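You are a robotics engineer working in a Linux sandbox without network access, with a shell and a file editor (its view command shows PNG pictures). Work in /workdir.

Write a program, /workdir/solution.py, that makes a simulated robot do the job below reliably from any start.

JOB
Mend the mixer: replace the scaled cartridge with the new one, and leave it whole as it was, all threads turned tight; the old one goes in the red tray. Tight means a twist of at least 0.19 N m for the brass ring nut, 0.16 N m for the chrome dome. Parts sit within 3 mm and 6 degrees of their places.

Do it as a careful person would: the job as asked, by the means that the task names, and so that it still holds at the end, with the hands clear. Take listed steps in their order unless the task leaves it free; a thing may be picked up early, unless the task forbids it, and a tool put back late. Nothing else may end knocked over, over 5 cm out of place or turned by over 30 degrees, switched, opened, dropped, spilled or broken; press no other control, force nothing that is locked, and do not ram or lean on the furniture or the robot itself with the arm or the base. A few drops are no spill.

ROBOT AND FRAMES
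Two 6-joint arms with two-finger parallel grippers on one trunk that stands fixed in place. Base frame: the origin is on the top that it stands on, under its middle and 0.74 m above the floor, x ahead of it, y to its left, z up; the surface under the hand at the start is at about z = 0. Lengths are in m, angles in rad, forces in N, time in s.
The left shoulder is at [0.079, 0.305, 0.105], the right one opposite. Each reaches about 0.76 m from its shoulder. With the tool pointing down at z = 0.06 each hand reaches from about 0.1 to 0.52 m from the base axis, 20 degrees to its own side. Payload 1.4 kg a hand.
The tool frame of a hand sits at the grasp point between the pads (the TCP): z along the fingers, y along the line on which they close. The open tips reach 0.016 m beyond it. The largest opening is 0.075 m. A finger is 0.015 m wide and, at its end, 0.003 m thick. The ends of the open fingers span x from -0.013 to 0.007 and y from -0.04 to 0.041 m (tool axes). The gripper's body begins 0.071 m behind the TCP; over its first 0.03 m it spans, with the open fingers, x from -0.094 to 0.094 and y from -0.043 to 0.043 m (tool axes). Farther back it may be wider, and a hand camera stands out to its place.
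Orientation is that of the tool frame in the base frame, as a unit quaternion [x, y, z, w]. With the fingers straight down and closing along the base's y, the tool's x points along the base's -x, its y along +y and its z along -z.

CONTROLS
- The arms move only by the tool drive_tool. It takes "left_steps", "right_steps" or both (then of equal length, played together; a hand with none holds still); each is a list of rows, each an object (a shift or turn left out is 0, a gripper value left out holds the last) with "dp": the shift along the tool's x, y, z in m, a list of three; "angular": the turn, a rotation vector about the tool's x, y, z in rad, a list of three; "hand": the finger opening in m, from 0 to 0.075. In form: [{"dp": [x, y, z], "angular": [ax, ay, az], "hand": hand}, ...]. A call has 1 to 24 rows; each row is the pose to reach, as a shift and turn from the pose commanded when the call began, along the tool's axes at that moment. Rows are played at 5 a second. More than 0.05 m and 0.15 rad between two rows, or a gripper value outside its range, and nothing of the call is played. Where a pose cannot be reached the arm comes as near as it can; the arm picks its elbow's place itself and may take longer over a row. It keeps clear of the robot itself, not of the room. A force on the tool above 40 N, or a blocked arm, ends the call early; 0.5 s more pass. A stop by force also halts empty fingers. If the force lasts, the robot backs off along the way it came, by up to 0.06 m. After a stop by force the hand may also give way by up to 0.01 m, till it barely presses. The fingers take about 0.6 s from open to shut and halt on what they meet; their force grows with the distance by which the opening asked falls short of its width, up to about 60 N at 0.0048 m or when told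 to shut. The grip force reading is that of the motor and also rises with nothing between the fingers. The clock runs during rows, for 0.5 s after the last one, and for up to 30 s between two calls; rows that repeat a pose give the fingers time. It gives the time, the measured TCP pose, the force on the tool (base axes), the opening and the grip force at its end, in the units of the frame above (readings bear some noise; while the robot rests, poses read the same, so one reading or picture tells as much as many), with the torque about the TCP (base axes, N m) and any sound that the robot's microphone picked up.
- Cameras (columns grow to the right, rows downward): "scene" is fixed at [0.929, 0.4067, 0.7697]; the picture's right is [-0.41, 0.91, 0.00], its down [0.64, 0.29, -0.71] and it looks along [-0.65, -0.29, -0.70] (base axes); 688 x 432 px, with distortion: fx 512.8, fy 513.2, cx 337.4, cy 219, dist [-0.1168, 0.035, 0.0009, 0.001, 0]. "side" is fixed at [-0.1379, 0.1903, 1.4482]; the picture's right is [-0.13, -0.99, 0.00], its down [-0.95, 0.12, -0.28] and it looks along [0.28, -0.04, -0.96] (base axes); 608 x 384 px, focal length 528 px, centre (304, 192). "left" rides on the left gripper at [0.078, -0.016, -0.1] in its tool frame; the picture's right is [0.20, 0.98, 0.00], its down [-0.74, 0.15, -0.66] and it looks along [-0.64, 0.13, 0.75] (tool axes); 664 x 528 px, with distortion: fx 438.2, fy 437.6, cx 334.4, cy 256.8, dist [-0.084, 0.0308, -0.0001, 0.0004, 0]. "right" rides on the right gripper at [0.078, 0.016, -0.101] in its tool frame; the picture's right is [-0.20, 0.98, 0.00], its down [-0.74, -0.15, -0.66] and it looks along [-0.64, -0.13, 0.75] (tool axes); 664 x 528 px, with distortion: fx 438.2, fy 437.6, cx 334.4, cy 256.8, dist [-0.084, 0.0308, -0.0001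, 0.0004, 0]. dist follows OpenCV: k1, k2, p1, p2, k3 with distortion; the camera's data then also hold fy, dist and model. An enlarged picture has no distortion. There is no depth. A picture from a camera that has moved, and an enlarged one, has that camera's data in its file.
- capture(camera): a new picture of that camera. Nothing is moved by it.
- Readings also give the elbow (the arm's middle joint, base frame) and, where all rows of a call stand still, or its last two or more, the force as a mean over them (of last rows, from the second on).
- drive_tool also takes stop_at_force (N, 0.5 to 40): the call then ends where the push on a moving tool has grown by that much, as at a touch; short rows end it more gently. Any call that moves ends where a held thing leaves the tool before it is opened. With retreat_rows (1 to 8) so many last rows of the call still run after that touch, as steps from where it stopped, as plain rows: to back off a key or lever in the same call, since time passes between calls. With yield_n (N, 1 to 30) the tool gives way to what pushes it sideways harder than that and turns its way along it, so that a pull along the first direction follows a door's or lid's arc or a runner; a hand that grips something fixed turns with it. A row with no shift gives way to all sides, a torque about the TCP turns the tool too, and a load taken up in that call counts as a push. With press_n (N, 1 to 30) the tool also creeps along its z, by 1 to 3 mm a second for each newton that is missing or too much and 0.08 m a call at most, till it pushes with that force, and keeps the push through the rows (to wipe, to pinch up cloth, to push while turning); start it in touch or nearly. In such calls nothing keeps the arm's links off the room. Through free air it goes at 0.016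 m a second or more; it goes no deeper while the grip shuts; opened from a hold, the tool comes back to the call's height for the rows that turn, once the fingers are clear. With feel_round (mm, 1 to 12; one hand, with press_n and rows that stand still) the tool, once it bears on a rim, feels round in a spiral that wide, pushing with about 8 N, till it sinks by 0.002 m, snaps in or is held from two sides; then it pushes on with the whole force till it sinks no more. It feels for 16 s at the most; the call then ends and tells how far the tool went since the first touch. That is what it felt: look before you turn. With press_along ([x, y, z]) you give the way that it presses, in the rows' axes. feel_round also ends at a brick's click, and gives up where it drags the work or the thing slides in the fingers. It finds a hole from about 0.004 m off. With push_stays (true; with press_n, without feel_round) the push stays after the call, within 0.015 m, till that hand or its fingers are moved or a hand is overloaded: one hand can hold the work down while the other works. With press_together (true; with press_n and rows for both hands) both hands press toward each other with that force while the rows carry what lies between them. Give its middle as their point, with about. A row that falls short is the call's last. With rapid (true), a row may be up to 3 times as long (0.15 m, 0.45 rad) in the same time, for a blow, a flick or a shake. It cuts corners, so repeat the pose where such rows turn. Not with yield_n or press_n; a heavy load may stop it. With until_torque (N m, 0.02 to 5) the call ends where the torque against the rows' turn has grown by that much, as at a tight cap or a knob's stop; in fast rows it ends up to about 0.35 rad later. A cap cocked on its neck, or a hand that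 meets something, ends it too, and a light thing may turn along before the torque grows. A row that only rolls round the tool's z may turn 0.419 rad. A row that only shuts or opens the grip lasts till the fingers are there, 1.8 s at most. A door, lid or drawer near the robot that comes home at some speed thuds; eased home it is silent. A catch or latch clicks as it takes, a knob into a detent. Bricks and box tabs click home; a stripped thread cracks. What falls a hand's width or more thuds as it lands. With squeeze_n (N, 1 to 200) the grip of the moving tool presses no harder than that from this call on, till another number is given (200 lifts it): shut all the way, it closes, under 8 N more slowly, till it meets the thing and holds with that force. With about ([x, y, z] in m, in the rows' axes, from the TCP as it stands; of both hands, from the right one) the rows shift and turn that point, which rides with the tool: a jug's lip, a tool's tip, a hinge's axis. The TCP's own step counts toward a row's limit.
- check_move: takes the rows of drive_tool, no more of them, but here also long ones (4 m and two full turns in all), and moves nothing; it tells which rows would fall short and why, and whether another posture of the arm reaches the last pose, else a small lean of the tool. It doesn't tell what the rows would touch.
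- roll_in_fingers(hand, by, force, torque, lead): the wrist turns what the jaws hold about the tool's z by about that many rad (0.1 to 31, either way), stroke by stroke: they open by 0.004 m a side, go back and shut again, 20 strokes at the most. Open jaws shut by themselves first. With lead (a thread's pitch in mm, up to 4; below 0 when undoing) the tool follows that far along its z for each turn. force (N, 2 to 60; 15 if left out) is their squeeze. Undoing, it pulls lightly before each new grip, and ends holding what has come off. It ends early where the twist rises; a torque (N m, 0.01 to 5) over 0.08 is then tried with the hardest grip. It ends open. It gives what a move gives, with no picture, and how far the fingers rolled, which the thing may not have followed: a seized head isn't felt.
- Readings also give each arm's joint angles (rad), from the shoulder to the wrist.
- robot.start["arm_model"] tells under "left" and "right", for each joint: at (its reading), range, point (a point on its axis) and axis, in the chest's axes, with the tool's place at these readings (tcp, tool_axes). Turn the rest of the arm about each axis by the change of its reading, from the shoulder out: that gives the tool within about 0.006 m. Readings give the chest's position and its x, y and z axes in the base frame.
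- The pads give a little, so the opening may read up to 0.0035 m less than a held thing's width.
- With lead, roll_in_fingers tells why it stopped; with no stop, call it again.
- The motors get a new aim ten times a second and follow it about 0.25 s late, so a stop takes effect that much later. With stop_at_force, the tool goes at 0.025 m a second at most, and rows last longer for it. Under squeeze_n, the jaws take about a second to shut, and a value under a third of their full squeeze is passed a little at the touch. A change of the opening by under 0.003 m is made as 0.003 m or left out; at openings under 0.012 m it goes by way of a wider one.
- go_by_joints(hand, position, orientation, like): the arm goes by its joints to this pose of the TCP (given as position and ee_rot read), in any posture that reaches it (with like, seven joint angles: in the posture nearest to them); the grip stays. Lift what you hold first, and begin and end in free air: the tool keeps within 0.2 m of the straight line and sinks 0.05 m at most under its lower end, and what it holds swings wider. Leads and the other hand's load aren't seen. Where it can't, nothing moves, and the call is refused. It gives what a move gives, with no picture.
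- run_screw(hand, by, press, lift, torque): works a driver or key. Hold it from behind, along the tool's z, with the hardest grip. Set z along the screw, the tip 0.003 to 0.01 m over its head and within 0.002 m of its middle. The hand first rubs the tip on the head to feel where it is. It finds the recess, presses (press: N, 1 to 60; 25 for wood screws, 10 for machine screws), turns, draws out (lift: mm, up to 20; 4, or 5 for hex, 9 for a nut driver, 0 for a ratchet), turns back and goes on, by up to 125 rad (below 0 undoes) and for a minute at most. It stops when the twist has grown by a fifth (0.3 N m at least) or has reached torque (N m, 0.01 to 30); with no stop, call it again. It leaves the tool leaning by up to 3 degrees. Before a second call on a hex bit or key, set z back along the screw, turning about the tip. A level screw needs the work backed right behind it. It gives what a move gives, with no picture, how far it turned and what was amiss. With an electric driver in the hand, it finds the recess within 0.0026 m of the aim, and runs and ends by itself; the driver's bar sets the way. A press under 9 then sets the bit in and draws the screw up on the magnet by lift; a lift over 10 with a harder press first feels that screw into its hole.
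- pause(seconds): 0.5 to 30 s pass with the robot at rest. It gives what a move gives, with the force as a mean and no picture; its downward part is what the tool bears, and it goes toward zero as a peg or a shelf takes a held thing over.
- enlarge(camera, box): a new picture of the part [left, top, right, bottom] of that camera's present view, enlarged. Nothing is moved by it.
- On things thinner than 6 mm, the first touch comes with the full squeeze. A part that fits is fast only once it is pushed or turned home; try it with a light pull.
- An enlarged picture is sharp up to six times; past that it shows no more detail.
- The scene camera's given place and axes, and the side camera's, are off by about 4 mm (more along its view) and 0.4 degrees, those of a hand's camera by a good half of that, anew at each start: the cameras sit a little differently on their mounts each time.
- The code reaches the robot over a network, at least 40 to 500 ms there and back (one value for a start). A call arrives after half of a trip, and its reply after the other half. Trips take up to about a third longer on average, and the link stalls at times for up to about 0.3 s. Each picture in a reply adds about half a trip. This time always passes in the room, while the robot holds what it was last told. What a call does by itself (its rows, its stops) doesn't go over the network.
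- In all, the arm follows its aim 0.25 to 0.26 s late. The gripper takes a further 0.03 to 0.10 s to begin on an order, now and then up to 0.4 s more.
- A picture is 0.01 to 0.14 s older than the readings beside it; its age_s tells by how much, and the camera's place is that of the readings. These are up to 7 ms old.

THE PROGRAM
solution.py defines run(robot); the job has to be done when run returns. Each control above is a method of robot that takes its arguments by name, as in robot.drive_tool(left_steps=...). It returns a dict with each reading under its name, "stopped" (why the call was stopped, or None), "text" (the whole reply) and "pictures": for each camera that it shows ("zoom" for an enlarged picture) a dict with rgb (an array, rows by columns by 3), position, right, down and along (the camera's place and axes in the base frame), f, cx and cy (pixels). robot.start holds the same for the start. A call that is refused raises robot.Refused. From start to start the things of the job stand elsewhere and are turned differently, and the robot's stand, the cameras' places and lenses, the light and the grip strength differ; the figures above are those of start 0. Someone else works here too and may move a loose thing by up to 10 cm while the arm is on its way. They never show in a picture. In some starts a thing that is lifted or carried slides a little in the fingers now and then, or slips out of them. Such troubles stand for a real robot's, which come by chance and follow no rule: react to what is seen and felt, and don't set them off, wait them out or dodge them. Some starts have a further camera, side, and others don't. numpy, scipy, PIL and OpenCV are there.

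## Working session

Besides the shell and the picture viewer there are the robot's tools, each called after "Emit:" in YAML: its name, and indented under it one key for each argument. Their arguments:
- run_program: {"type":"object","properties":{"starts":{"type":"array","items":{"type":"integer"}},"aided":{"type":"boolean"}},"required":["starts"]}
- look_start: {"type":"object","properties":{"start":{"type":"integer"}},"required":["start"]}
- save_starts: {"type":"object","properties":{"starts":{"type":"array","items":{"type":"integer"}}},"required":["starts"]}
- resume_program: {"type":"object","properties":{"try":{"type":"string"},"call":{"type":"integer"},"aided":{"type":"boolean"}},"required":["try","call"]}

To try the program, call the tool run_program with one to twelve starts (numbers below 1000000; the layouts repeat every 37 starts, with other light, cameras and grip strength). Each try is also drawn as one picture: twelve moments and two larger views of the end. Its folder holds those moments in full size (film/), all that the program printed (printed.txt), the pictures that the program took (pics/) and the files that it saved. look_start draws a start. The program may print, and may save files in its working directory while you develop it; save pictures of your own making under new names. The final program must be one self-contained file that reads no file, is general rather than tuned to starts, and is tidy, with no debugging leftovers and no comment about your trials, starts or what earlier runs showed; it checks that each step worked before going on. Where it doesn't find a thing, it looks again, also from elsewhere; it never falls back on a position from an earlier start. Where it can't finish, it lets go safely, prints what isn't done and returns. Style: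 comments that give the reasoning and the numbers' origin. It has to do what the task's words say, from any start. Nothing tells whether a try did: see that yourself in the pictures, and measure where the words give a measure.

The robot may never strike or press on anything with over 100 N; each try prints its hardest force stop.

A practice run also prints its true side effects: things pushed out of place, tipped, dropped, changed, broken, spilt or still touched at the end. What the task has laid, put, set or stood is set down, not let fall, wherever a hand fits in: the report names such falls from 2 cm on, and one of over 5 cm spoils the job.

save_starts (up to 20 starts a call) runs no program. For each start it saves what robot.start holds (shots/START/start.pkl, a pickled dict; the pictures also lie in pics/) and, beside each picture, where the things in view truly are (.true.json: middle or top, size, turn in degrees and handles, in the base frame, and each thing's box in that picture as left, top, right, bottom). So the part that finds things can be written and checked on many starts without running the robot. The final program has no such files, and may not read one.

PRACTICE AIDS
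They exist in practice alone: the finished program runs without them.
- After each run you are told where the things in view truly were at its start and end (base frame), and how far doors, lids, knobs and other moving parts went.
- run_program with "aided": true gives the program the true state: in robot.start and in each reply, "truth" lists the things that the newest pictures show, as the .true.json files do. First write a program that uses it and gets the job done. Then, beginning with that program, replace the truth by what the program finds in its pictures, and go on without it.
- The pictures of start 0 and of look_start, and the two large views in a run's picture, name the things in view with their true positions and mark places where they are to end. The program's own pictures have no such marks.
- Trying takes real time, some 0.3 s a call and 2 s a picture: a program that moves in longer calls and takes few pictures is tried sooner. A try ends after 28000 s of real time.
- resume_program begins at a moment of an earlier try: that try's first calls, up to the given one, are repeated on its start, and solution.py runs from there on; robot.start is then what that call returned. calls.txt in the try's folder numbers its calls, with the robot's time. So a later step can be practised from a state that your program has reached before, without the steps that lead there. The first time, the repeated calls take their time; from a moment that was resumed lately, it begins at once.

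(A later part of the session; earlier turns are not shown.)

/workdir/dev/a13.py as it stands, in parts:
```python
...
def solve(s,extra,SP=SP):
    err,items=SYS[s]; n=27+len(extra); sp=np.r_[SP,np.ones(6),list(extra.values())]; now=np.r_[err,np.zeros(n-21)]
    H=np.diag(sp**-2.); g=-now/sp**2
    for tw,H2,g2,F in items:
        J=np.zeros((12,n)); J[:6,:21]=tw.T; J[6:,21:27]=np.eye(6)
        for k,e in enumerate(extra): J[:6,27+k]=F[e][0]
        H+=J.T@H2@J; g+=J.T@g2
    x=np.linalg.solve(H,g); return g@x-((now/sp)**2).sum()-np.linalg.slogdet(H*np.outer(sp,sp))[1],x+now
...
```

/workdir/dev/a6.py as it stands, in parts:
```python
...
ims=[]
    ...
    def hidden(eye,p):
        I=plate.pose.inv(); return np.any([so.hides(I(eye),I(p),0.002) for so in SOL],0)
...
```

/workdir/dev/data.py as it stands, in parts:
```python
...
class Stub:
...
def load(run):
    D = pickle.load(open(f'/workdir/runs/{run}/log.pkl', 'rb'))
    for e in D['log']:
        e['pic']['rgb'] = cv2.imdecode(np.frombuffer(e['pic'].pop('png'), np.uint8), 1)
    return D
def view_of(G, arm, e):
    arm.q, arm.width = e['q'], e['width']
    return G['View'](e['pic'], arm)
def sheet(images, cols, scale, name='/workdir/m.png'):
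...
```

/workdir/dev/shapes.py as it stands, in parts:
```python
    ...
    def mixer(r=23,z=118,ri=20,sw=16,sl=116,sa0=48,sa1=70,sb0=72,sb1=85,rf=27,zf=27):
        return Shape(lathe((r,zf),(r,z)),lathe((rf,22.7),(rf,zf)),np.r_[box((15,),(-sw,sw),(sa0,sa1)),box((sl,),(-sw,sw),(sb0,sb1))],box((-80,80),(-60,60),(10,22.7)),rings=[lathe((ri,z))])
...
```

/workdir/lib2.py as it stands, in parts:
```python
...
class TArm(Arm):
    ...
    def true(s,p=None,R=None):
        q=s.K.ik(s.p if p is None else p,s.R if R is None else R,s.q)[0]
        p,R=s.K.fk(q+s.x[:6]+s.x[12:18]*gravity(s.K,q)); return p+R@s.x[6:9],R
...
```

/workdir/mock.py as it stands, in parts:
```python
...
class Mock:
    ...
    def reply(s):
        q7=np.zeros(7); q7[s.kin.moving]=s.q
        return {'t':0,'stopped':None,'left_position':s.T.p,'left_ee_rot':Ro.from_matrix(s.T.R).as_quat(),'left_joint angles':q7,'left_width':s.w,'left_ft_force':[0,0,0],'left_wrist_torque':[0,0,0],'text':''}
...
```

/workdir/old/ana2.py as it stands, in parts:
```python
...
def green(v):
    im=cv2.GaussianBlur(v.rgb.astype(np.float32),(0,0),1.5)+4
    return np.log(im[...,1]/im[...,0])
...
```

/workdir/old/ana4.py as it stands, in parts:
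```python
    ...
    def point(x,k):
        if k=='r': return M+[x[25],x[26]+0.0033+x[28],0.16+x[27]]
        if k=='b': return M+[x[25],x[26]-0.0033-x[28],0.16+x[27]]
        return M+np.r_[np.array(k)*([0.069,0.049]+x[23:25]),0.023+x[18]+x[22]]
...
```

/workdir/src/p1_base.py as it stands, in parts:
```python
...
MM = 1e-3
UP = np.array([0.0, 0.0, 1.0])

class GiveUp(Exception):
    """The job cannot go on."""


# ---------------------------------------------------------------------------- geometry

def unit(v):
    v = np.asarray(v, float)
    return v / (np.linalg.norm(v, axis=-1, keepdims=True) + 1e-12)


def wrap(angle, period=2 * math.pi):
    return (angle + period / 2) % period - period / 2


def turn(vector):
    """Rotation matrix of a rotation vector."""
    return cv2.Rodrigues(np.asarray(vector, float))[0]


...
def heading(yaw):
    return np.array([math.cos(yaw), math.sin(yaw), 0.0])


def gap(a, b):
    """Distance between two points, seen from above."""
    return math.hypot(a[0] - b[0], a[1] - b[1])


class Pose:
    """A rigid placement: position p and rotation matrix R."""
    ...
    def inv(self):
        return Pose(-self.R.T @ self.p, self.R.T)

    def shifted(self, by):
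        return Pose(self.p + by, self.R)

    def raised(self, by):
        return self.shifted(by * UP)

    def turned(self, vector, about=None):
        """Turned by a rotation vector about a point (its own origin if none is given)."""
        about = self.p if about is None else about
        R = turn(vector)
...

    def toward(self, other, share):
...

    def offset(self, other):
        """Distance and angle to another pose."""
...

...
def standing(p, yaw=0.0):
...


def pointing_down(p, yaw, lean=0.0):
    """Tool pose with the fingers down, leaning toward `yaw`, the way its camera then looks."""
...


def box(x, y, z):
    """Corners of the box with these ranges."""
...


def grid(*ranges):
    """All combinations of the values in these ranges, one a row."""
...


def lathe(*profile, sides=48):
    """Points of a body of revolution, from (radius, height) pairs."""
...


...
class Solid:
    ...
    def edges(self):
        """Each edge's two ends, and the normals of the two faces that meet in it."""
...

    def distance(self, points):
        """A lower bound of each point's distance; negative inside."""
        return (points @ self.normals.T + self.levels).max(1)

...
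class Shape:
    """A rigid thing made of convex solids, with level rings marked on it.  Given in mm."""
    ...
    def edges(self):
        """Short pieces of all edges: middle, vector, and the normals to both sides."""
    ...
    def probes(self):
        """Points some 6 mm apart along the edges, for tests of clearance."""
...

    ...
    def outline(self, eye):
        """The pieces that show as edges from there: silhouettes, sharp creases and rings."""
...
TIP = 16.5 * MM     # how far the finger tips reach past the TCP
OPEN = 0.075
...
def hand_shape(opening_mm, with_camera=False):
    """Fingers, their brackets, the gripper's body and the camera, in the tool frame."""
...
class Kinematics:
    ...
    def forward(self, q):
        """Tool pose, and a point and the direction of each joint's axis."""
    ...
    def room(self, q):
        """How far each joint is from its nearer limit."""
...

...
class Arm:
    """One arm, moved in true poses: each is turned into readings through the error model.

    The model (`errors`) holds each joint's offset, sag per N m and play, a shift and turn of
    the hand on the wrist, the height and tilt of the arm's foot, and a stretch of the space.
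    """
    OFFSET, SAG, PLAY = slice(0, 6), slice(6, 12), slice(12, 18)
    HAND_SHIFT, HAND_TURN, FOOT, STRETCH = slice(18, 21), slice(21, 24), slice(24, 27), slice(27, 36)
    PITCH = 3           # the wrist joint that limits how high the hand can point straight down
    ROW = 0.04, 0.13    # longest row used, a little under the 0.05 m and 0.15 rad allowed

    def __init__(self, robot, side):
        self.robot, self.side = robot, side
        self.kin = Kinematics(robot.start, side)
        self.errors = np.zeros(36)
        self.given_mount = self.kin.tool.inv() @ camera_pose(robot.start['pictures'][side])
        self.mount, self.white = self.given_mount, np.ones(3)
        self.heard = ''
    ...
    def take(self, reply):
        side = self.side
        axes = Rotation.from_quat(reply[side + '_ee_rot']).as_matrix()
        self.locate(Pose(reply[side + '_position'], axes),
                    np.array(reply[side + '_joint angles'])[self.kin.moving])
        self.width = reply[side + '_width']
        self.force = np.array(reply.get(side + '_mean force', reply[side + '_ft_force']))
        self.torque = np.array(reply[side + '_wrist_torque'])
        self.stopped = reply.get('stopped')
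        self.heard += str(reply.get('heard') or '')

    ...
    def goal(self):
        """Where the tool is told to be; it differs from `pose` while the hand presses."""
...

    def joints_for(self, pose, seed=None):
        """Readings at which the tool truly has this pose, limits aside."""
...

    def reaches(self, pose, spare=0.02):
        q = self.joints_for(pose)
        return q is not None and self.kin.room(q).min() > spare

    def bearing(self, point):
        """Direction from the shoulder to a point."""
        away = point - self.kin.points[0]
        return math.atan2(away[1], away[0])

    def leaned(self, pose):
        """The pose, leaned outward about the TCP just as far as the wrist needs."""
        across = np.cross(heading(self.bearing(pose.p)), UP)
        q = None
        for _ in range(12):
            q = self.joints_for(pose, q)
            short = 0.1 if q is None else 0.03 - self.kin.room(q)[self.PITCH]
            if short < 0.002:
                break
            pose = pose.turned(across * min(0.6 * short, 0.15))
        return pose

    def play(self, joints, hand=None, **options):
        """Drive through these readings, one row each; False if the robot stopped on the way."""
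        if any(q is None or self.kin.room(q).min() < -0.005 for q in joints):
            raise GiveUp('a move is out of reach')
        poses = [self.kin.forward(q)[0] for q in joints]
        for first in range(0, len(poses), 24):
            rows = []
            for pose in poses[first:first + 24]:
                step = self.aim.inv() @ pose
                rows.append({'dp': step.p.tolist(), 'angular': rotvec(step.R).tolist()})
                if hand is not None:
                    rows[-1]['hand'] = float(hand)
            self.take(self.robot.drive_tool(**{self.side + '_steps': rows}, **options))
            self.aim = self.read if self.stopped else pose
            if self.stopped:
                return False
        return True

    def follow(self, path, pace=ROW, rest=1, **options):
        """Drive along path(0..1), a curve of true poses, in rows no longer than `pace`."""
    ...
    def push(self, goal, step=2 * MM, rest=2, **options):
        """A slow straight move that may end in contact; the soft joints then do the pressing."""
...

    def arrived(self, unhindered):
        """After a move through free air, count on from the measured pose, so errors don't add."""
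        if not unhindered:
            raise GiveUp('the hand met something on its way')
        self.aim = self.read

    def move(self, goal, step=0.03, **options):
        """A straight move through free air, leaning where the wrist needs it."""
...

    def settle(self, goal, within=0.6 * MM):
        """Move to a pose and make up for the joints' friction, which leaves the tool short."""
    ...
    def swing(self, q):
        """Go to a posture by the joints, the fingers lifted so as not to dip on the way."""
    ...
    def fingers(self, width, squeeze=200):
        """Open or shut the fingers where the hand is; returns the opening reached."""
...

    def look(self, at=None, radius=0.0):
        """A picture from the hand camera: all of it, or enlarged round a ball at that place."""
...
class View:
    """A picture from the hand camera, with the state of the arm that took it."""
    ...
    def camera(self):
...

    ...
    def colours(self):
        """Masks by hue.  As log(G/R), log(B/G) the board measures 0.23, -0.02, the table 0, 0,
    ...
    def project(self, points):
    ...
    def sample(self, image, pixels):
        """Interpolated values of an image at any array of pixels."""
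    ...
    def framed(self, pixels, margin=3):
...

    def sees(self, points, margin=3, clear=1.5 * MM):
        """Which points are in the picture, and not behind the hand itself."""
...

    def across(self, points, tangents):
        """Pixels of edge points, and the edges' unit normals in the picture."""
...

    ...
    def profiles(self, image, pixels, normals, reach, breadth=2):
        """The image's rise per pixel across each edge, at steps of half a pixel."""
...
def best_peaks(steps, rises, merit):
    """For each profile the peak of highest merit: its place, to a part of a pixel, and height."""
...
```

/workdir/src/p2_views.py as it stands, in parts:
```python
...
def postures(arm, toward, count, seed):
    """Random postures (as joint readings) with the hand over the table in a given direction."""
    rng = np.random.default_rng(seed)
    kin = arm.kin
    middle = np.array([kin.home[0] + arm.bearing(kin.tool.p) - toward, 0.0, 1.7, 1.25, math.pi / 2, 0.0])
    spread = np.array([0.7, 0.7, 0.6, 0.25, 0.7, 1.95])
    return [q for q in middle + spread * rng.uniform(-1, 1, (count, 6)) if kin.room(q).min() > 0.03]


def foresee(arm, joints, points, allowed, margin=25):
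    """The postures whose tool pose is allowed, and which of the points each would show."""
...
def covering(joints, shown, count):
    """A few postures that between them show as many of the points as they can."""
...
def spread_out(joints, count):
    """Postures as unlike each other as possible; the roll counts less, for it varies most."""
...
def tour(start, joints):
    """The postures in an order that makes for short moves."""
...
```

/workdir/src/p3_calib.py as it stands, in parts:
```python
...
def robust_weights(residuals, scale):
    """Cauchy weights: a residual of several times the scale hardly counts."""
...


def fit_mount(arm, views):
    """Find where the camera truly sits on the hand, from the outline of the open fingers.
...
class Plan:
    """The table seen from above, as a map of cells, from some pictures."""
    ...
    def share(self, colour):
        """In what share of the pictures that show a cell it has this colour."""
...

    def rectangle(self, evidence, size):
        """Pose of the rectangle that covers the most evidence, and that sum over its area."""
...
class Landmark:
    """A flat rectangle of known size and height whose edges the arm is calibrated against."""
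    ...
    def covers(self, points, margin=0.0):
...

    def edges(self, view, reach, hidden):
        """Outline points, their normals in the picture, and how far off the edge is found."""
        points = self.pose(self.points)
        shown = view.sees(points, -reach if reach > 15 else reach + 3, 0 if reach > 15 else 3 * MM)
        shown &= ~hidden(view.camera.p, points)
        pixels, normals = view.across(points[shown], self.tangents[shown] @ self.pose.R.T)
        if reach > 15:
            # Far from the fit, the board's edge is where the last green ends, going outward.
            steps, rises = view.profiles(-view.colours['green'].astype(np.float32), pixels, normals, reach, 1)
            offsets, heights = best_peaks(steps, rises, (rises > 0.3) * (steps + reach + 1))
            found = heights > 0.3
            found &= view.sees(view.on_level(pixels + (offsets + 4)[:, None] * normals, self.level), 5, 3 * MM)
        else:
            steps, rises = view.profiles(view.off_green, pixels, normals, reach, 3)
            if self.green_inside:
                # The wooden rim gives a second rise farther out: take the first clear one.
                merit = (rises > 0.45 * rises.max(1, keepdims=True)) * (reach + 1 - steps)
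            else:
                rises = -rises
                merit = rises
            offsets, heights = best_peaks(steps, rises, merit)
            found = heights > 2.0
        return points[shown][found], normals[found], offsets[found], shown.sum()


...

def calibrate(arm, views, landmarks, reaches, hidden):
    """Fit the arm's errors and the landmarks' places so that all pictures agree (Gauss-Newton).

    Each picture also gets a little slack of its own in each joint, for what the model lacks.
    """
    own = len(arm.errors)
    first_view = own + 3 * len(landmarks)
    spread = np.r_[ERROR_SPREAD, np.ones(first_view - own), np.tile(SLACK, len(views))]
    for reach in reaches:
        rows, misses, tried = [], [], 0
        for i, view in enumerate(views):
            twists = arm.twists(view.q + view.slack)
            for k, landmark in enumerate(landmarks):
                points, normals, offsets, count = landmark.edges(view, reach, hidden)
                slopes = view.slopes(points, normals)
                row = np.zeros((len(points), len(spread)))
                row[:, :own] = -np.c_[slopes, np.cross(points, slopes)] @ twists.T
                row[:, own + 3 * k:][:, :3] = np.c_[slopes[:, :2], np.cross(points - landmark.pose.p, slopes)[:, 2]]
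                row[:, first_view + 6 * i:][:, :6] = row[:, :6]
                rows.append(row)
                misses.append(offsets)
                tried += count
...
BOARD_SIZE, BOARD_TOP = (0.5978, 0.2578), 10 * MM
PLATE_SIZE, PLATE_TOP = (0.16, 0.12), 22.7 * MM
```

```bash
cd /workdir && cat > src/p4_parts.py <<'E'


# ---------------------------------------------------------------------------- the parts

# Outlines in mm as measured in the hand camera's pictures.  Each part's origin is at the bottom
# of its axis; the spout and the lever's handle point along +x, the cartridge's rib along +y.
CARTRIDGE_BODY = [lathe((16.3, 0), (17.5, 1.2), (17.5, 35.5)), lathe((12, 35.5), (12, 54.5), (10.8, 57))]
STEM = box((-4.5, 4.5), (-4.5, 4.5), (57, 73))
RIB = box((-2, 2), (16.5, 19.5), (4, 35))
HANDLE = np.concatenate([np.r_[box((x,), (-11, 11), (under, top - 2)), box((x,), (-9.5, 9.5), (top,))]
                         for x, under, top in ((15, 14, 24.4), (78, 25, 31.9), (94, 28, 32.5))])
SOLIDS = {
    'mixer': [box((-80, 80), (-60, 60), (10, 22.7)), lathe((27.4, 22.7), (27.4, 27.8)),
              lathe((23, 27.8), (23, 118)),
              np.r_[box((15,), (-14.4, 14.4), (42, 67.6)), box((114.4,), (-14.4, 14.4), (75, 86.6))]],
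    'cartridge': [*CARTRIDGE_BODY, STEM],
    'nut': [lathe((19.5, 0), (19.5, 6)), lathe((18, 6), (18, 18))],
    'dome': [lathe((23, 0), (23, 12.5), (13.8, 16.5))],
    'lever': [lathe((21, 0), (22.4, 2), (22.5, 20), (21.2, 22.2), (16.4, 24.5), (5, 26.4)), HANDLE],
}
RINGS = {'mixer': [lathe((20, 118))], 'cartridge': [], 'nut': [lathe((12.5, 18))],
         'dome': [lathe((13.8, 16.5))],
         'lever': [lathe((2, 26.5), sides=16) + [0, y, 0] for y in (-3.2, 3.2)]}
# Height of each part's bottom above the table when it is home in the mixer.
SEATS = {'mixer': 0.0, 'cartridge': 76.5, 'nut': 112.0, 'dome': 118.0, 'lever': 136.0}
TRAY_SIZE, TRAY_FLOOR, TRAY_RIM = (0.13, 0.10), 14 * MM, 35 * MM

KEYED_CARTRIDGE = Shape(*CARTRIDGE_BODY, STEM, RIB)
ROUND_CARTRIDGE = Shape(*CARTRIDGE_BODY, lathe((5.3, 57), (5.3, 73), sides=24))
TRAY = Shape(*[box((s * 62, s * 65), (-50, 50), (10, 35)) for s in (-1, 1)],
             *[box((-65, 65), (s * 47, s * 50), (10, 35)) for s in (-1, 1)])


@lru_cache(maxsize=None)
def assembly(*kinds):
    """The shape of some parts as they sit together; the first of them gives the origin."""
    def placed(table):
        return [points + (SEATS[kind] - SEATS[kinds[0]]) * UP for kind in kinds for points in table[kind]]
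    return Shape(*placed(SOLIDS), rings=placed(RINGS))


class Thing:
    """A shape at a place."""

    def __init__(self, name, shape, pose=None):
        self.name, self.shape, self.pose = name, shape, pose

    def hides(self, eye, points, grown=0.0):
        local = self.pose.inv()
        return self.shape.hides(local(eye), local(points), grown)

    def distance(self, other):
        """Clearance to another thing, or 0.05 m if it is at least that."""
        relative = self.pose.inv() @ other.pose
        return min(self.shape.distance(relative(other.shape.probes)),
                   other.shape.distance(relative.inv()(self.shape.probes)))

    @property
    def heights(self):
        z = self.pose(self.shape.corners)[:, 2]
        return z.min(), z.max()


# ---------------------------------------------------------------------------- measuring parts

def expected_edges(view, shape, pose, others, spacing):
    """Points about `spacing` pixels apart on the edges that the shape would show there."""
    eye = view.camera.p
    points, vectors = shape.outline(pose.inv()(eye))
    points, vectors = pose(points), vectors @ pose.R.T
    lengths = np.linalg.norm(view.project(points + vectors / 2) - view.project(points - vectors / 2), axis=1)
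    reached = np.cumsum(lengths * view.framed(view.project(points)))
    marks = np.arange(spacing / 2, reached.max(initial=0), spacing)
    piece = np.searchsorted(reached, marks)
    vectors = vectors[piece]
    points = points[piece] + vectors * (0.5 - (reached[piece] - marks) / lengths[piece])[:, None]
    shown = view.sees(points, 5, 0.5 * MM)
    for other in others:
        shown &= ~other.hides(eye, points, -0.3 * MM)
    return points[shown], vectors[shown]


def agreement(view, field, points, tangents, shifts):
    """For each shift of the points: how many lie on edges that run their way (less those across)."""
    normals = view.across(points, tangents)[1]
    way = np.c_[normals[:, 0] ** 2 - normals[:, 1] ** 2, 2 * normals[:, 0] * normals[:, 1]]
    pixels = view.project(points + shifts[:, None])
    return ((view.sample(field, pixels) * way).sum(2) * view.framed(pixels)).sum(1)


def scan(views, shape, poses, shifts, step, others=()):
    """Try every pose with every shift; for each pose its score and best shift, best first."""
    scores, counts = np.zeros((len(poses), len(shifts))), np.zeros(len(poses))
    for view in views:
        per_m = view.focal[0] / np.linalg.norm(poses[0].p - view.camera.p)
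        field = cv2.GaussianBlur(view.grain, (0, 0), max(0.4 * step * per_m, 0.5))
        for i, pose in enumerate(poses):
            points, tangents = expected_edges(view, shape, pose, others, 3 * MM * per_m)
            scores[i] += agreement(view, field, points, tangents, shifts)
            counts[i] += len(points)
    scores /= counts[:, None] + 10
    return sorted(((row.max(), pose.shifted(shifts[row.argmax()])) for row, pose in zip(scores, poses)),
                  key=lambda entry: -entry[0])


def level_shifts(reach, step):
    steps = np.arange(-round(reach / step), round(reach / step) + 1) * step
    return grid(steps, steps, [0.0])


def level_freedom(shift, rise, yaw):
    """The ways in which a resting thing's pose is unsure, as `refine` takes them."""
    return np.diag([shift, shift, rise, 0.003, 0.003, yaw])


def refine(views, shape, pose, freedom, others=(), reaches=(2.5 * MM, 1.5 * MM, 0.8 * MM, 0.8 * MM)):
    """Pull a pose onto the nearest edges in the pictures (Gauss-Newton, robustly weighted).

    Each row of `freedom` is one way in which it may move: a shift and turn of one standard
    deviation.  Returns the pose, and the share of its edges that the pictures bear out.
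    """
    moved = np.zeros(len(freedom))
    for reach in reaches:
        rows, misses, scales, tried = [], [], [], 0
        for view in views:
            per_m = view.focal[0] / np.linalg.norm(pose.p - view.camera.p)
            points, tangents = expected_edges(view, shape, pose, others, max(3, 0.8 * MM * per_m))
            pixels, normals = view.across(points, tangents)
            span = max(2, round(reach * per_m))
            steps, rises = view.profiles(view.tones, pixels, normals, span)
            rises = np.linalg.norm(rises, axis=2)
            offsets, heights = best_peaks(steps, rises, np.sqrt(rises) * np.exp(-(steps / span) ** 2))
            found = heights > 0.025
            slopes = view.slopes(points, normals)
            rows.append(np.c_[slopes, np.cross(points - pose.p, slopes)][found] @ freedom.T)
            misses.append(offsets[found])
            scales.append(np.full(found.sum(), max(0.6, span / 5)))
            tried += len(points)
        rows, misses, scales = map(np.concatenate, (rows, misses, scales))
        step = np.zeros(len(freedom))
        for widen in (3, 2, 1, 1):
            weighted = rows.T * robust_weights(misses - rows @ step, widen * scales) / 4
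            step = np.linalg.solve(weighted @ rows + np.eye(len(step)), weighted @ misses - moved)
        twist, moved = step @ freedom, moved + step
        pose = pose.turned(twist[3:]).shifted(twist[:3])
    return pose, np.sum(np.abs(misses - rows @ step) < 1.5 * scales) / (tried + 20)
E
python - <<'E'
import re
s=open('/workdir/src/p1_base.py').read()
s=s.replace('''    def distance(self, points):
        return min(solid.distance(points).min() for solid in self.solids)
''','''    def distance(self, points, most=0.05):
        """How near the nearest of the points comes, if nearer than `most`."""
        near = ((points > self.corners.min(0) - most) & (points < self.corners.max(0) + most)).all(1)
        return min(solid.distance(points[near]).min(initial=most) for solid in self.solids)
''')
s=s.replace("short = 0.1 if q is None else 0.03 - self.kin.room(q)[self.PITCH]","short = 0.1 if q is None else self.SPARE - self.kin.room(q)[self.PITCH]")
s=s.replace("    ROW = 0.04, 0.13 ","    SPARE = 0.08        # kept from each joint's limit: the controller keeps 0.035, friction takes 0.03\n    ROW = 0.04, 0.13 ")
open('/workdir/src/p1_base.py','w').write(s)
s=open('/workdir/src/p2_views.py').read()
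s=s.replace("kin.room(q).min() > 0.03]","kin.room(q).min() > arm.SPARE]")
open('/workdir/src/p2_views.py','w').write(s)
E
cd dev && cat > d1.py <<'E'
from a6 import *
import shapes
for s in (0,3,9,20,27,32,7,33):
    D=load(f'024_start{s}'); T={t['name']:t for e in D['log'] for t in e['truth']}
    arm=Arm(Stub(D['start']),'left'); V=[view_of(G,arm,e) for e in D['log']]
    fit_mount(arm,V[:4]); plan=Plan(V[:4],arm.kin.points[0]+[0.25,-0.1,0],0.6,BOARD_TOP)
    pose,sc=plan.rectangle(1.1*plan.share('green')-0.1,BOARD_SIZE); board=Landmark(BOARD_SIZE,BOARD_TOP,True,pose)
    q=calibrate(arm,V[:4],[board],(150,150,80,40,20,8),none)
    plan=Plan(V[:4],board.pose.p,0.35,BOARD_TOP); g=plan.share('green'); r=plan.share('red'); b=plan.share('blue')
    pl,sc2=plan.rectangle(board.covers(plan.cells,-0.005)*np.clip(1-3*g-3*r,-1,1),PLATE_SIZE)
    tr,sc3=plan.rectangle(2*r-1,TRAY_SIZE)
    print(s,q,sc2,(pl.p-T['chrome dome']['centre'])[:2]*1e3,np.degrees(pl.yaw),'tray',sc3,(tr.p-T['red tray']['centre'])[:2]*1e3,np.degrees(tr.yaw))
    ims.append((np.dstack([r,g,b]).reshape(*plan.shape,3)*200+50*plan.seen.any(0).reshape(*plan.shape,1)).astype(np.uint8))
sheet(ims,4,2)
E
python d1.py
```

```text
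0 0.7979094076655052 0.7192935 [19.289 14.858] 164.0 tray 0.9981538 [17.289 24.858] 90.0
3 0.8571428571428571 0.8590005 [-6.778 -2.314] 178.0 tray 0.9993846 [-3.778  7.686] 90.0
9 0.7871621621621622 0.7075948 [3.299 5.45 ] 162.0 tray 1.0 [ 5.299 15.45 ] 90.0
20 0.7593984962406015 0.9067898 [-8.749 -2.642] 2.0 tray 0.9993846 [-9.749  7.358] 90.0
27 0.8819188191881919 0.86487883 [5.269 6.168] 2.0 tray 0.9993846 [12.269 12.168] 90.0
32 0.7912087912087912 0.84490615 [ 3.126 11.781] 2.0 tray 0.78565633 [-3.874 11.781] 82.0
7 0.8135048231511254 0.7162209 [4.655 1.641] 162.0 tray 0.9990769 [6.655 7.641] 90.0
33 0.9505703422053232 0.88019925 [ 9.221 -5.964] 178.0 tray 0.99548715 [15.221  2.036] 0.0
```

View /workdir/m.png

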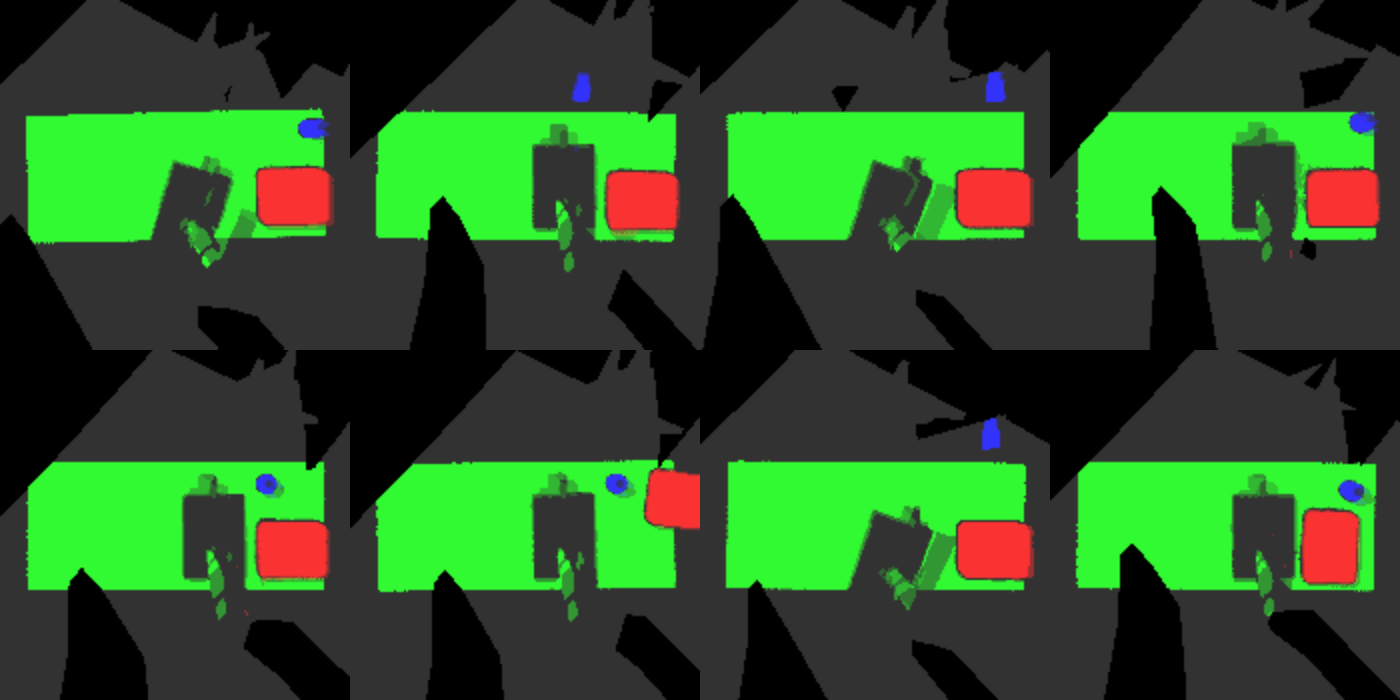

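```bash
cd /workdir && python - <<'E'
s=open('src/p1_base.py').read()
s=s.replace('''class GiveUp(Exception):
    """The job cannot go on."""
''','''class GiveUp(Exception):
    """The job cannot go on."""


class Mishap(Exception):
    """A step went wrong, but may be tried again."""
''')
s=s.replace("""        self.stopped = reply.get('stopped')
""","""        self.stopped = reply.get('stopped') or ('out of reach' in reply.get('text', '') and 'out of reach')
""")
s=s.replace("raise GiveUp('a move is out of reach')","raise Mishap('a move is out of reach')")
s=s.replace("raise GiveUp('the hand met something on its way')","raise Mishap(f'a move ended early: {self.stopped}')")
a=s.index("    def reaches(self, pose, spare=0.02):"); b=s.index("    def bearing(self")
s=s[:a]+'''    def room(self, pose):
        """How far the joints stay from their limits at this pose; below 0 it is out of reach."""
        q = self.joints_for(pose)
        return -1.0 if q is None else self.kin.room(q).min()

'''+s[b:]
s=s.replace('''    def arrived(self, unhindered):''','''    def press(self, goal, give, stage=3 * MM):
        """Push toward a goal in stages, till the tool lags by `give`; returns how far it is short.

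        The force reading holds too much friction to stop on, but the lag tells: 1 mm is 3 N.
        """
        start = self.goal
        way, count = unit(goal.p - start.p), max(1, math.ceil(start.offset(goal)[0] / stage))
        for i in range(count):
            went = self.push(start.toward(goal, (i + 1) / count), rest=1)
            if not went or (self.goal.p - self.pose.p) @ way > give:
                break
        return (goal.p - self.pose.p) @ way

    def ease(self):
        """Stop pushing or pulling, so that the hand stays put when the fingers open."""
        self.push(self.pose, rest=1)

    def arrived(self, unhindered):''')
open('src/p1_base.py','w').write(s)
E
cat > src/p5_bench.py <<'E'


# ---------------------------------------------------------------------------- the bench

PAD = np.array([0.0, 0.0, 8 * MM])      # the point between the pads that is put on a part's axis
CIRCLE = np.radians(np.arange(0, 360, 15))


class Part(Thing):
    """A part of the mixer: its width where it is gripped, and how low the finger tips may go."""

    def __init__(self, name, kind, width, tips, colour=None):
        super().__init__(name, ROUND_CARTRIDGE if kind == 'cartridge' else assembly(kind))
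        self.kind, self.width, self.tips, self.colour = kind, width * MM, tips * MM, colour
        self.round = kind in ('dome', 'nut')
        self.keyed = True       # whether its turn about its own axis is known

    @property
    def upright(self):
        return self.pose.tilt < 0.4

    @property
    def middle(self):
        return self.pose(self.shape.corners[:, 2].max() / 2 * UP)

    def resting(self):
        """The ways it can rest on a level surface, with its middle over the origin."""
        ways = [standing((0, 0, 0), yaw) for yaw in (CIRCLE if self.kind == 'lever' else [0])]
        if self.kind == 'cartridge':
            lying = Pose((-36.5 * MM, 0, 17.5 * MM), turn([0, math.pi / 2, 0]))
            ways += [standing((0, 0, 0), yaw) @ lying for yaw in CIRCLE]
        return ways


class Bench:
    """Finds the things on the table, and keeps track of them."""

    def __init__(self, arm):
        self.arm = arm
        self.foot = arm.kin.points[0] * [1, 1, 0]
        self.mixer, self.tray = Thing('mixer', assembly('mixer')), Thing('red tray', TRAY)
        self.lever = Part('lever', 'lever', 44.5, 4.5)
        self.dome = Part('chrome dome', 'dome', 46, 3.5)
        self.nut = Part('ring nut', 'nut', 35.8, 8.5, 'brass')
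        self.old = Part('scaled cartridge', 'cartridge', 9, 58.5)
        self.new = Part('new cartridge', 'cartridge', 9, 58.5, 'blue')
        self.mounted = [self.old, self.nut, self.dome, self.lever]
        self.held, self.grip = None, None       # the grip is the tool's pose in the part's frame
        self.board = None

    def things(self, *but):
        """All that is known to stand about."""
        every = self.mixer, self.tray, self.lever, self.dome, self.nut, self.old, self.new
        return [thing for thing in every if thing.pose and thing is not self.held and thing not in but]

    def load(self, tool):
        """The held part, as a list of none or one thing, when the tool has this pose."""
        return [Thing('load', self.held.shape, tool @ self.grip.inv())] if self.held else []

    def lowest(self, tool):
        hand = Thing('hand', hand_shape(round(self.arm.width / MM), True), tool)
        return min(thing.heights[0] for thing in [hand, *self.load(tool)])

    def ceiling(self):
        """The height above which the hand is clear; until the mixer is found, a generous one."""
        return max(thing.heights[1] for thing in self.things()) + 15 * MM if self.mixer.pose else 0.22

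    def level(self, points):
        """Height of the surface under each point."""
        def within(thing, size):
            return (np.abs(thing.pose.inv()(points)[:, :2]) < np.array(size) / 2).all(1)
        return np.select([within(self.mixer, PLATE_SIZE), within(self.tray, TRAY_SIZE), self.board.covers(points)],
                         [PLATE_TOP, TRAY_FLOOR, BOARD_TOP], 0.0)

    def seat(self, part):
        return self.mixer.pose.raised(SEATS[part.kind] * MM)

    # ------------------------------------------------------------------------ looking about

    def look_over(self, middle, reach, count, seed=0):
        """Pictures that between them cover a patch of the table.  The hand must be aloft.

        It stays within 0.3 m of its foot, for tall things may stand behind the board.
        """
        arm, floor = self.arm, self.ceiling() + 10 * MM
        cells = middle * [1, 1, 0] + level_shifts(reach, reach / 7)
        cells = cells[[gap(c, middle) < reach and gap(c, self.foot) > 0.07 and c[0] > self.foot[0] for c in cells]]
        spread = math.atan2(reach, gap(middle, self.foot))
        choice = sum((postures(arm, arm.bearing(middle) + a * spread, 900, seed) for a in (-1, 0, 1)), [])
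        choice, shown = foresee(arm, choice, cells, lambda tool: 0.14 < gap(tool.p, self.foot) < 0.3
                                and floor < self.lowest(tool) < floor + 0.03 + reach / 2)
        return [self.look_from(q) for q in tour(arm.q, covering(choice, shown, count))]

    def look_from(self, q):
        self.arm.swing(q)
        return self.arm.look()

    def survey(self):
        """Calibrate the camera and the arm, and find the board, the mixer and the tray."""
        arm, views = self.arm, []
        middle = self.foot + 0.24 * heading(0)
        for seed in range(3):
            views += self.look_over(middle, 0.3 + 0.05 * seed, 4, seed)
            fit_mount(arm, views)
            pose, score = (plan := Plan(views, middle, 0.6, BOARD_TOP)).rectangle(
                1.1 * plan.share('green') - 0.1, BOARD_SIZE)
            if score > 0.45:
                break
        else:
            raise GiveUp('the green board is not to be seen')
        self.board = Landmark(BOARD_SIZE, BOARD_TOP, True, pose)
        calibrate(arm, views, [self.board], (150, 150, 80, 40, 20, 8))
        plate = self.find_plate(views)
        marks = plate(np.r_[box((-0.08, 0.08), (-0.06, 0.06), (PLATE_TOP,)), [0.163 * UP]])
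        choice, shown = foresee(arm, postures(arm, arm.bearing(plate.p), 7000, 0), marks, lambda tool: (
            0.215 < tool.p[2] < 0.3 and 0.14 < gap(tool.p, self.foot) < gap(plate.p, self.foot) + 0.03), 12)
        views += [self.look_from(q) for q in tour(arm.q, spread_out(choice[shown.sum(1) >= 4], 12))]
        calibrate(arm, views, [self.board], (100, 50, 20, 8))
        self.find_mixer(views)
        plate = Landmark(PLATE_SIZE, PLATE_TOP, False, standing(self.mixer.pose.p * [1, 1, 0], self.mixer.pose.yaw))
        if calibrate(arm, views, [self.board, plate], (14, 8, 4, 3, 2.5), self.things()) < 0.5:
            raise GiveUp('the arm cannot be calibrated: the pictures do not agree')
        self.move_mixer(plate.pose)
        self.find_tray(views)
        self.search(self.new, views, middle, 0.35)

    def find_plate(self, views):
        """The mixer's base plate shows as a gap in the board's green."""
        plan = Plan(views, self.board.pose.p, 0.35, BOARD_TOP)
        bare = np.clip(1 - 3 * plan.share('green') - 3 * plan.share('red'), -1, 1)
        pose, score = plan.rectangle(bare * self.board.covers(plan.cells, -5 * MM), PLATE_SIZE)
        if score < 0.3:
            raise GiveUp('the mixer is not to be seen on the board')
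        return pose

    def stack(self):
        """The mixer with all that is on it, as one shape."""
        return assembly('mixer', *[part.kind for part in self.mounted])

    def find_mixer(self, views):
        """The plate gives the mixer's place, and the spout which way it faces."""
        plate = self.find_plate(views)
        poses = [plate.turned(yaw * UP) for yaw in np.radians([-3, 0, 3, 177, 180, 183])]
        pose = scan(views[-6:], self.stack(), poses, level_shifts(18 * MM, 3 * MM), 3 * MM)[0][1]
        self.move_mixer(refine(views[-6:], self.stack(), pose, level_freedom(5 * MM, 1 * MM, 0.05))[0])

    def move_mixer(self, pose):
        """Take the mixer to stand upright, with its rim where this pose has it."""
        rim = SEATS['dome'] * MM * UP
        self.mixer.pose = standing(pose(rim) - rim, pose.yaw)
        for part in self.mounted:
            part.pose = self.seat(part)

    def find_tray(self, views):
        for seed in range(3):
            plan = Plan(views, self.board.pose.p, 0.5, TRAY_RIM)
            self.tray.pose, score = plan.rectangle(2 * plan.share('red') - 1, TRAY_SIZE)
            if score > 0.75:
                return
            seen = score > 0.2
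            views = self.look_over(self.tray.pose.p if seen else self.board.pose.p, 0.12 if seen else 0.4, 4, seed)
        raise GiveUp('the red tray is not to be seen')

    def search(self, part, views, middle, reach):
        """Search the pictures for a part that rests somewhere about there; True if it is found."""
        plan = Plan(views, middle, reach, 20 * MM)
        likely = plan.share(part.colour) > 0.5 if part.colour else plan.share('green') < 0.4
        cells = plan.cells[likely & plan.seen.any(0)]
        cells = np.concatenate([cells + [x, y, 0] for x in (0, 2 * MM) for y in (0, 2 * MM)])
        cells[:, 2] = self.level(cells)
        tiles, others, found = np.round(cells[:, :2] / 0.06), self.things(part), []
        for tile in np.unique(tiles, axis=0):
            inside = cells[(tiles == tile).all(1)]
            centre = inside.mean(0)
            near = sorted((view for view in views if view.sees(centre[None] + 20 * MM * UP, 20)[0]),
                          key=lambda view: np.linalg.norm(view.camera.p - centre))[:3]
            poses = [pose.shifted(centre) for pose in part.resting()]
            found += [(*entry, near) for entry in scan(near, part.shape, poses, inside - centre, 2 * MM, others)[:2]]
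        best = 0.0, None
        for _, pose, near in sorted(found, key=lambda entry: -entry[0])[:4]:
            pose, share = refine(near, part.shape, pose, level_freedom(4 * MM, 1 * MM, 0.15), others)
            best = max(best, (share, pose), key=lambda entry: entry[0])
        if best[0] > 0.3:
            part.pose, part.keyed = best[1], part.kind != 'cartridge'
        return best[0] > 0.3

    def find(self, part, near):
        """Look for a part round a place, then farther and farther afield."""
        for seed, (middle, reach) in enumerate([(near, 0.13), (near, 0.2), (self.board.pose.p, 0.38)]):
            if self.search(part, self.look_over(middle, reach, 3 + seed, seed), middle, reach):
                return
        raise GiveUp(f'the {part.name} is not to be found')

    # ------------------------------------------------------------------------ looking closely

    def measure(self, part, view):
        """Update a resting part's pose from a close picture; False if it is not there."""
        others = self.things(part)
        turns = [0] if part.round or (part.kind == 'cartridge' and part.upright) else [-0.12, -0.06, 0, 0.06, 0.12]
        poses = [part.pose.turned(yaw * UP, part.middle) for yaw in turns]
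        pose = scan([view], part.shape, poses, level_shifts(9 * MM, 1.5 * MM), 1.5 * MM, others)[0][1]
        pose, share = refine([view], part.shape, pose, level_freedom(3 * MM, 0.7 * MM, 0.06 * (len(turns) > 1)), others)
        if share > 0.3:
            part.pose = pose
        return share > 0.3

    def measure_mixer(self, view):
        """Update the mixer's pose, as seen from near where the hand is to work; False if it is gone."""
        others = self.load(view.tool) + self.things(self.mixer, *self.mounted)
        pose = standing(self.mixer.pose.p * [1, 1, 0], self.mixer.pose.yaw)
        pose = scan([view], self.stack(), [pose], level_shifts(6 * MM, 1.5 * MM), 1.5 * MM, others)[0][1]
        pose, share = refine([view], self.stack(), pose, level_freedom(3 * MM, 1 * MM, 0.01), others)
        if share > 0.3:
            self.move_mixer(pose)
        return share > 0.3

    def measure_held(self, view):
        """Update the grip.  Between flat pads a part can only slide in their plane, or spin."""
        shape, guess = self.held.shape, view.tool @ self.grip.inv()
        (x, y, z), pad, still = view.tool.R.T, view.tool(PAD), np.zeros(3)
        freedom = np.array([2 * MM * np.r_[x, still], 0.4 * MM * np.r_[y, still], 1.5 * MM * np.r_[z, still],
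                            0.03 * np.r_[np.cross(y, guess.p - pad), y],
                            0.03 * (self.held is self.lever) * np.r_[still, guess.R[:, 2]]])
        pose, share = refine([view], shape, guess, freedom)
        poses = [guess.turned(pitch * y, pad) for pitch in np.arange(-0.48, 0.5, 0.06)]
        shifts = level_shifts(12 * MM, 1.5 * MM) @ np.array([x, z, y])
        slid, slid_share = refine([view], shape, scan([view], shape, poses, shifts, 1.5 * MM)[0][1], 2 * freedom)
        self.grip = (slid if slid_share > share + 0.06 else pose).inv() @ view.tool
        return max(share, slid_share) > 0.3

    def measure_key(self, part, views):
        """Find an upright cartridge's turn: the square stem gives it up to a quarter, the rib the rest."""
        others, spot = self.things(part), level_shifts(1 * MM, 0.5 * MM)
        stem, rib = Shape(STEM), Shape(RIB)
        poses = [standing(part.pose.p, yaw) for yaw in np.radians(np.arange(0, 90, 3))]
        pose = scan(views, stem, poses, level_shifts(2 * MM, 0.5 * MM), 0.5 * MM, others)[0][1]
        others = others + [Thing('body', ROUND_CARTRIDGE, part.pose)]
        poses = [standing(part.pose.p, pose.yaw + k * math.pi / 2) for k in range(4)]
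        (best, pose), (second, _) = scan(views, rib, poses, spot, 0.5 * MM, others)[:2]
        part.pose = standing(part.pose.p, pose.yaw)
        return best - second

    def is_clear(self, view, spot, colour, reach):
        """Whether the picture shows nothing but that colour round a spot, as far as it shows it."""
        cells = spot + level_shifts(reach, reach / 5)
        shown = view.sees(cells, 3, 4 * MM)
        for thing in self.load(view.tool) + self.things(self.tray):
            shown &= ~thing.hides(view.camera.p, cells, 5 * MM)
        return view.sample(view.colours[colour], view.project(cells[shown])).sum() >= 0.9 * shown.sum()
E
cat > src/p6_job.py <<'E'


# ---------------------------------------------------------------------------- the job

HOVER = 0.05            # how far above a grip the hand stops to look
LEAD = 1.5 * MM         # pitch of both threads
STROKE = 1.6            # a stroke turns the hand this far to each side of the arm's bearing
# Heights of a part's bottom, in mm: where it can first catch on the mixer as it comes down,
# and where it comes to rest; for the nut and the dome that is on the start of the thread.
CATCHES = {'cartridge': 118.0, 'nut': 133.5, 'dome': 130.0, 'lever': 149.5}
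RESTS = {'cartridge': 76.5, 'nut': 117.5, 'dome': 120.0, 'lever': 136.0}
TURNS = {'nut': 3.0, 'dome': 1.5}
TIGHT = {'nut': 0.19, 'dome': 0.16}


def hold(point, yaw, lean):
    """The tool pose that has the pads on a point."""
    tool = pointing_down(point, yaw, lean)
    return tool.shifted(-tool.R @ PAD)


def upright_hold(part, yaw, lean):
    """The hold on an upright part that takes the finger tips as low as they may go."""
    tips = (TIP - PAD[2]) * math.cos(lean) + 6.5 * MM * abs(math.sin(lean))
    return hold(part.pose((part.tips + tips) * UP), yaw, lean)


def best_of(options, merit):
    """The first option of full merit (1), else the best one that has any; None if none has."""
    best = 0.0, None
    for option in options:
        best = max(best, (merit(option), option), key=lambda entry: entry[0])
        if best[0] >= 1:
            break
    return best[1]


class Job(Bench):
    """Takes the mixer apart and puts it together again."""

    def __init__(self, arm):
        super().__init__(arm)
        self.done = []

    # ------------------------------------------------------------------------ getting about

    def aloft(self, tool):
        """A pose above this one, not too near the arm's foot, from which the hand can swing."""
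        outward = max(0.0, 0.18 - gap(tool.p, self.foot))
        tool = tool.shifted(outward * heading(self.arm.bearing(tool.p)))
        for _ in range(3):
            tool = self.arm.leaned(tool.raised(max(0.0, self.ceiling() - self.lowest(tool))))
        return tool

    def rise(self):
        arm = self.arm
        if self.lowest(arm.pose) < self.ceiling() - 5 * MM:
            if gap(arm.pose.p, self.foot) < 0.18 and self.lowest(arm.pose) < HOVER:
                arm.move(arm.pose.raised(HOVER))
            arm.move(self.aloft(arm.pose))

    def travel(self, tool):
        """Up, across and down again to a pose in free air."""
        self.rise()
        q = self.arm.joints_for(self.aloft(tool))
        if q is None:
            raise Mishap('a place is out of reach')
        self.arm.swing(q)
        self.arm.move(tool)

    def leeway(self, tool, opening, obstacles):
        """How well a pose suits the arm: 1 with room to spare all round, 0 or less if not at all."""
        q = self.arm.joints_for(tool)
        if q is None or self.arm.kin.room(q).min() < self.arm.SPARE - 0.01:
            return -1.0
        hand = Thing('hand', hand_shape(round(opening / MM), True), tool)
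        points = tool(hand.shape.probes)
        bulk = points[hand.shape.probes[:, 2] < -45 * MM]
        clearance = min((bulk[:, 2] - self.level(bulk)).min(), self.arm.clearance(q, points),
                        *[hand.distance(thing) for thing in obstacles])
        # Nothing is known of what stands behind the board, so the hand rather keeps out of there.
        across = self.board.pose.R[:, 1] * np.sign((self.board.pose.p - self.foot) @ self.board.pose.R[:, 1])
        beyond = ((points - self.board.pose.p) @ across).max() - BOARD_SIZE[1] / 2
        return min(1.0, clearance / (12 * MM), np.delete(self.arm.kin.room(q), self.arm.PITCH).min() / 0.25,
                   np.interp(beyond, [0.02, 0.1], [1, 0.1]))

    def access(self, tool, opening, part):
        """The least leeway on the way down to a hold on a part."""
        obstacles = self.things(part, *[self.mixer, *self.mounted] * (part in self.mounted))
        leeway = self.leeway(tool, opening, obstacles)
        if leeway <= 0:
            return leeway
        hover = self.arm.leaned(tool.raised(HOVER))
        way = [self.arm.leaned(hover.toward(self.aloft(hover), share)) for share in (0, 0.33, 0.66, 1)]
        return min(leeway, *[self.leeway(pose, opening, obstacles) for pose in way])

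    # ------------------------------------------------------------------------ choosing grips

    def holds(self, part):
        """The ways to grip a part where it is, the better ones first."""
        bearing = self.arm.bearing(part.pose.p)
        if not part.upright:
            # Slanting from the stem's end, the same grip on the neck can stand the cartridge up.
            yaw = math.atan2(-part.pose.R[1, 2], -part.pose.R[0, 2])
            return [hold(part.pose(49 * MM * UP), yaw + side, lean)
                    for lean in (0.7, 0.2, 0, 0.4, -0.2, -0.4) for side in (0, math.pi)]
        sides = {'lever': [0, math.pi], 'cartridge': np.arange(4) * math.pi / 2}.get(part.kind, CIRCLE)
        yaws = sorted(part.pose.yaw + np.array(sides), key=lambda yaw: abs(wrap(yaw - bearing)))
        return [upright_hold(part, yaw, lean) for lean in (0.35, 0.5, 0.2, 0, -0.2) for yaw in yaws]

    def home(self, part, grip):
        """Where a part so gripped would sit in the mixer; a round one is turned to suit the arm."""
        seat = self.seat(part)
        if part.round:
            yaw = (seat @ grip @ pointing_down((0, 0, 0), 0).inv()).yaw
            seat = seat.turned((self.arm.bearing(seat.p) - yaw) * UP)
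        return seat

    def entry(self, part, grip):
        """The tool pose that holds a part upright, just above all that is on the mixer."""
        seat = self.home(part, grip)
        top = max(thing.heights[1] for thing in [self.mixer, *self.mounted] if thing is not part)
        return seat.raised(top + 6 * MM - seat.p[2]) @ grip

    def suits_mixer(self, part, grip):
        """Whether a part can be fitted, or taken off, with this grip."""
        down = (grip @ Pose()).R[2, 2] < -0.8
        return down and min(self.arm.room(self.entry(part, grip)), self.arm.room(self.home(part, grip) @ grip)) > self.arm.SPARE

    def useful_holds(self, part):
        """The holds that get a part into the mixer, or stand it up, without another change of grip."""
        if not part.upright:
            return self.holds(part)[:1]
        return [tool for tool in self.holds(part) if self.suits_mixer(part, part.pose.inv() @ tool)]

    def opening(self, part):
        return min(OPEN, part.width + 26 * MM) if part.upright else 50 * MM

    def spots(self):
        """Places on the board, those near the mixer and at an easy reach first."""
        reach = np.array(BOARD_SIZE) / 2 - 40 * MM
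        cells = self.board.pose(grid(np.linspace(-1, 1, 19) * reach[0], np.linspace(-1, 1, 7) * reach[1], [BOARD_TOP]))
        return sorted(cells, key=lambda cell: gap(cell, self.mixer.pose.p) + 2 * abs(gap(cell, self.foot) - 0.25))

    def parking(self, avoid):
        """A free pose on the board for the held part, from which it can be taken on with ease."""
        part = self.held
        pose = self.arm.pose @ self.grip.inv()
        can_stand = self.grip.R[2, 2] < -0.6
        attitude = part.resting()[0 if can_stand else -1]
        if not can_stand:
            # A lying cartridge is round: it keeps its roll, so the fingers go on closing level.
            sideways = self.grip.R[:, 1] * [1, 1, 0]
            rolls = [attitude @ standing((0, 0, 0), side - math.atan2(sideways[1], sideways[0])) for side in (math.pi / 2, -math.pi / 2)]
            attitude = min(rolls, key=lambda roll: (roll @ self.grip).R[2, 2])
        others = self.things()

        def merit(pose):
            there = copy.copy(part)
            there.pose = pose
            room = min(there.distance(thing) for thing in others) / (45 * MM)
            if room < 0.4 or (now := self.access(pose @ self.grip, self.opening(there), part)) <= 0:
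                return 0.0
            later = self.useful_holds(there)[:1]
            return min(room, now, max(0.05, *[self.access(tool, self.opening(there), part) for tool in later], 0))

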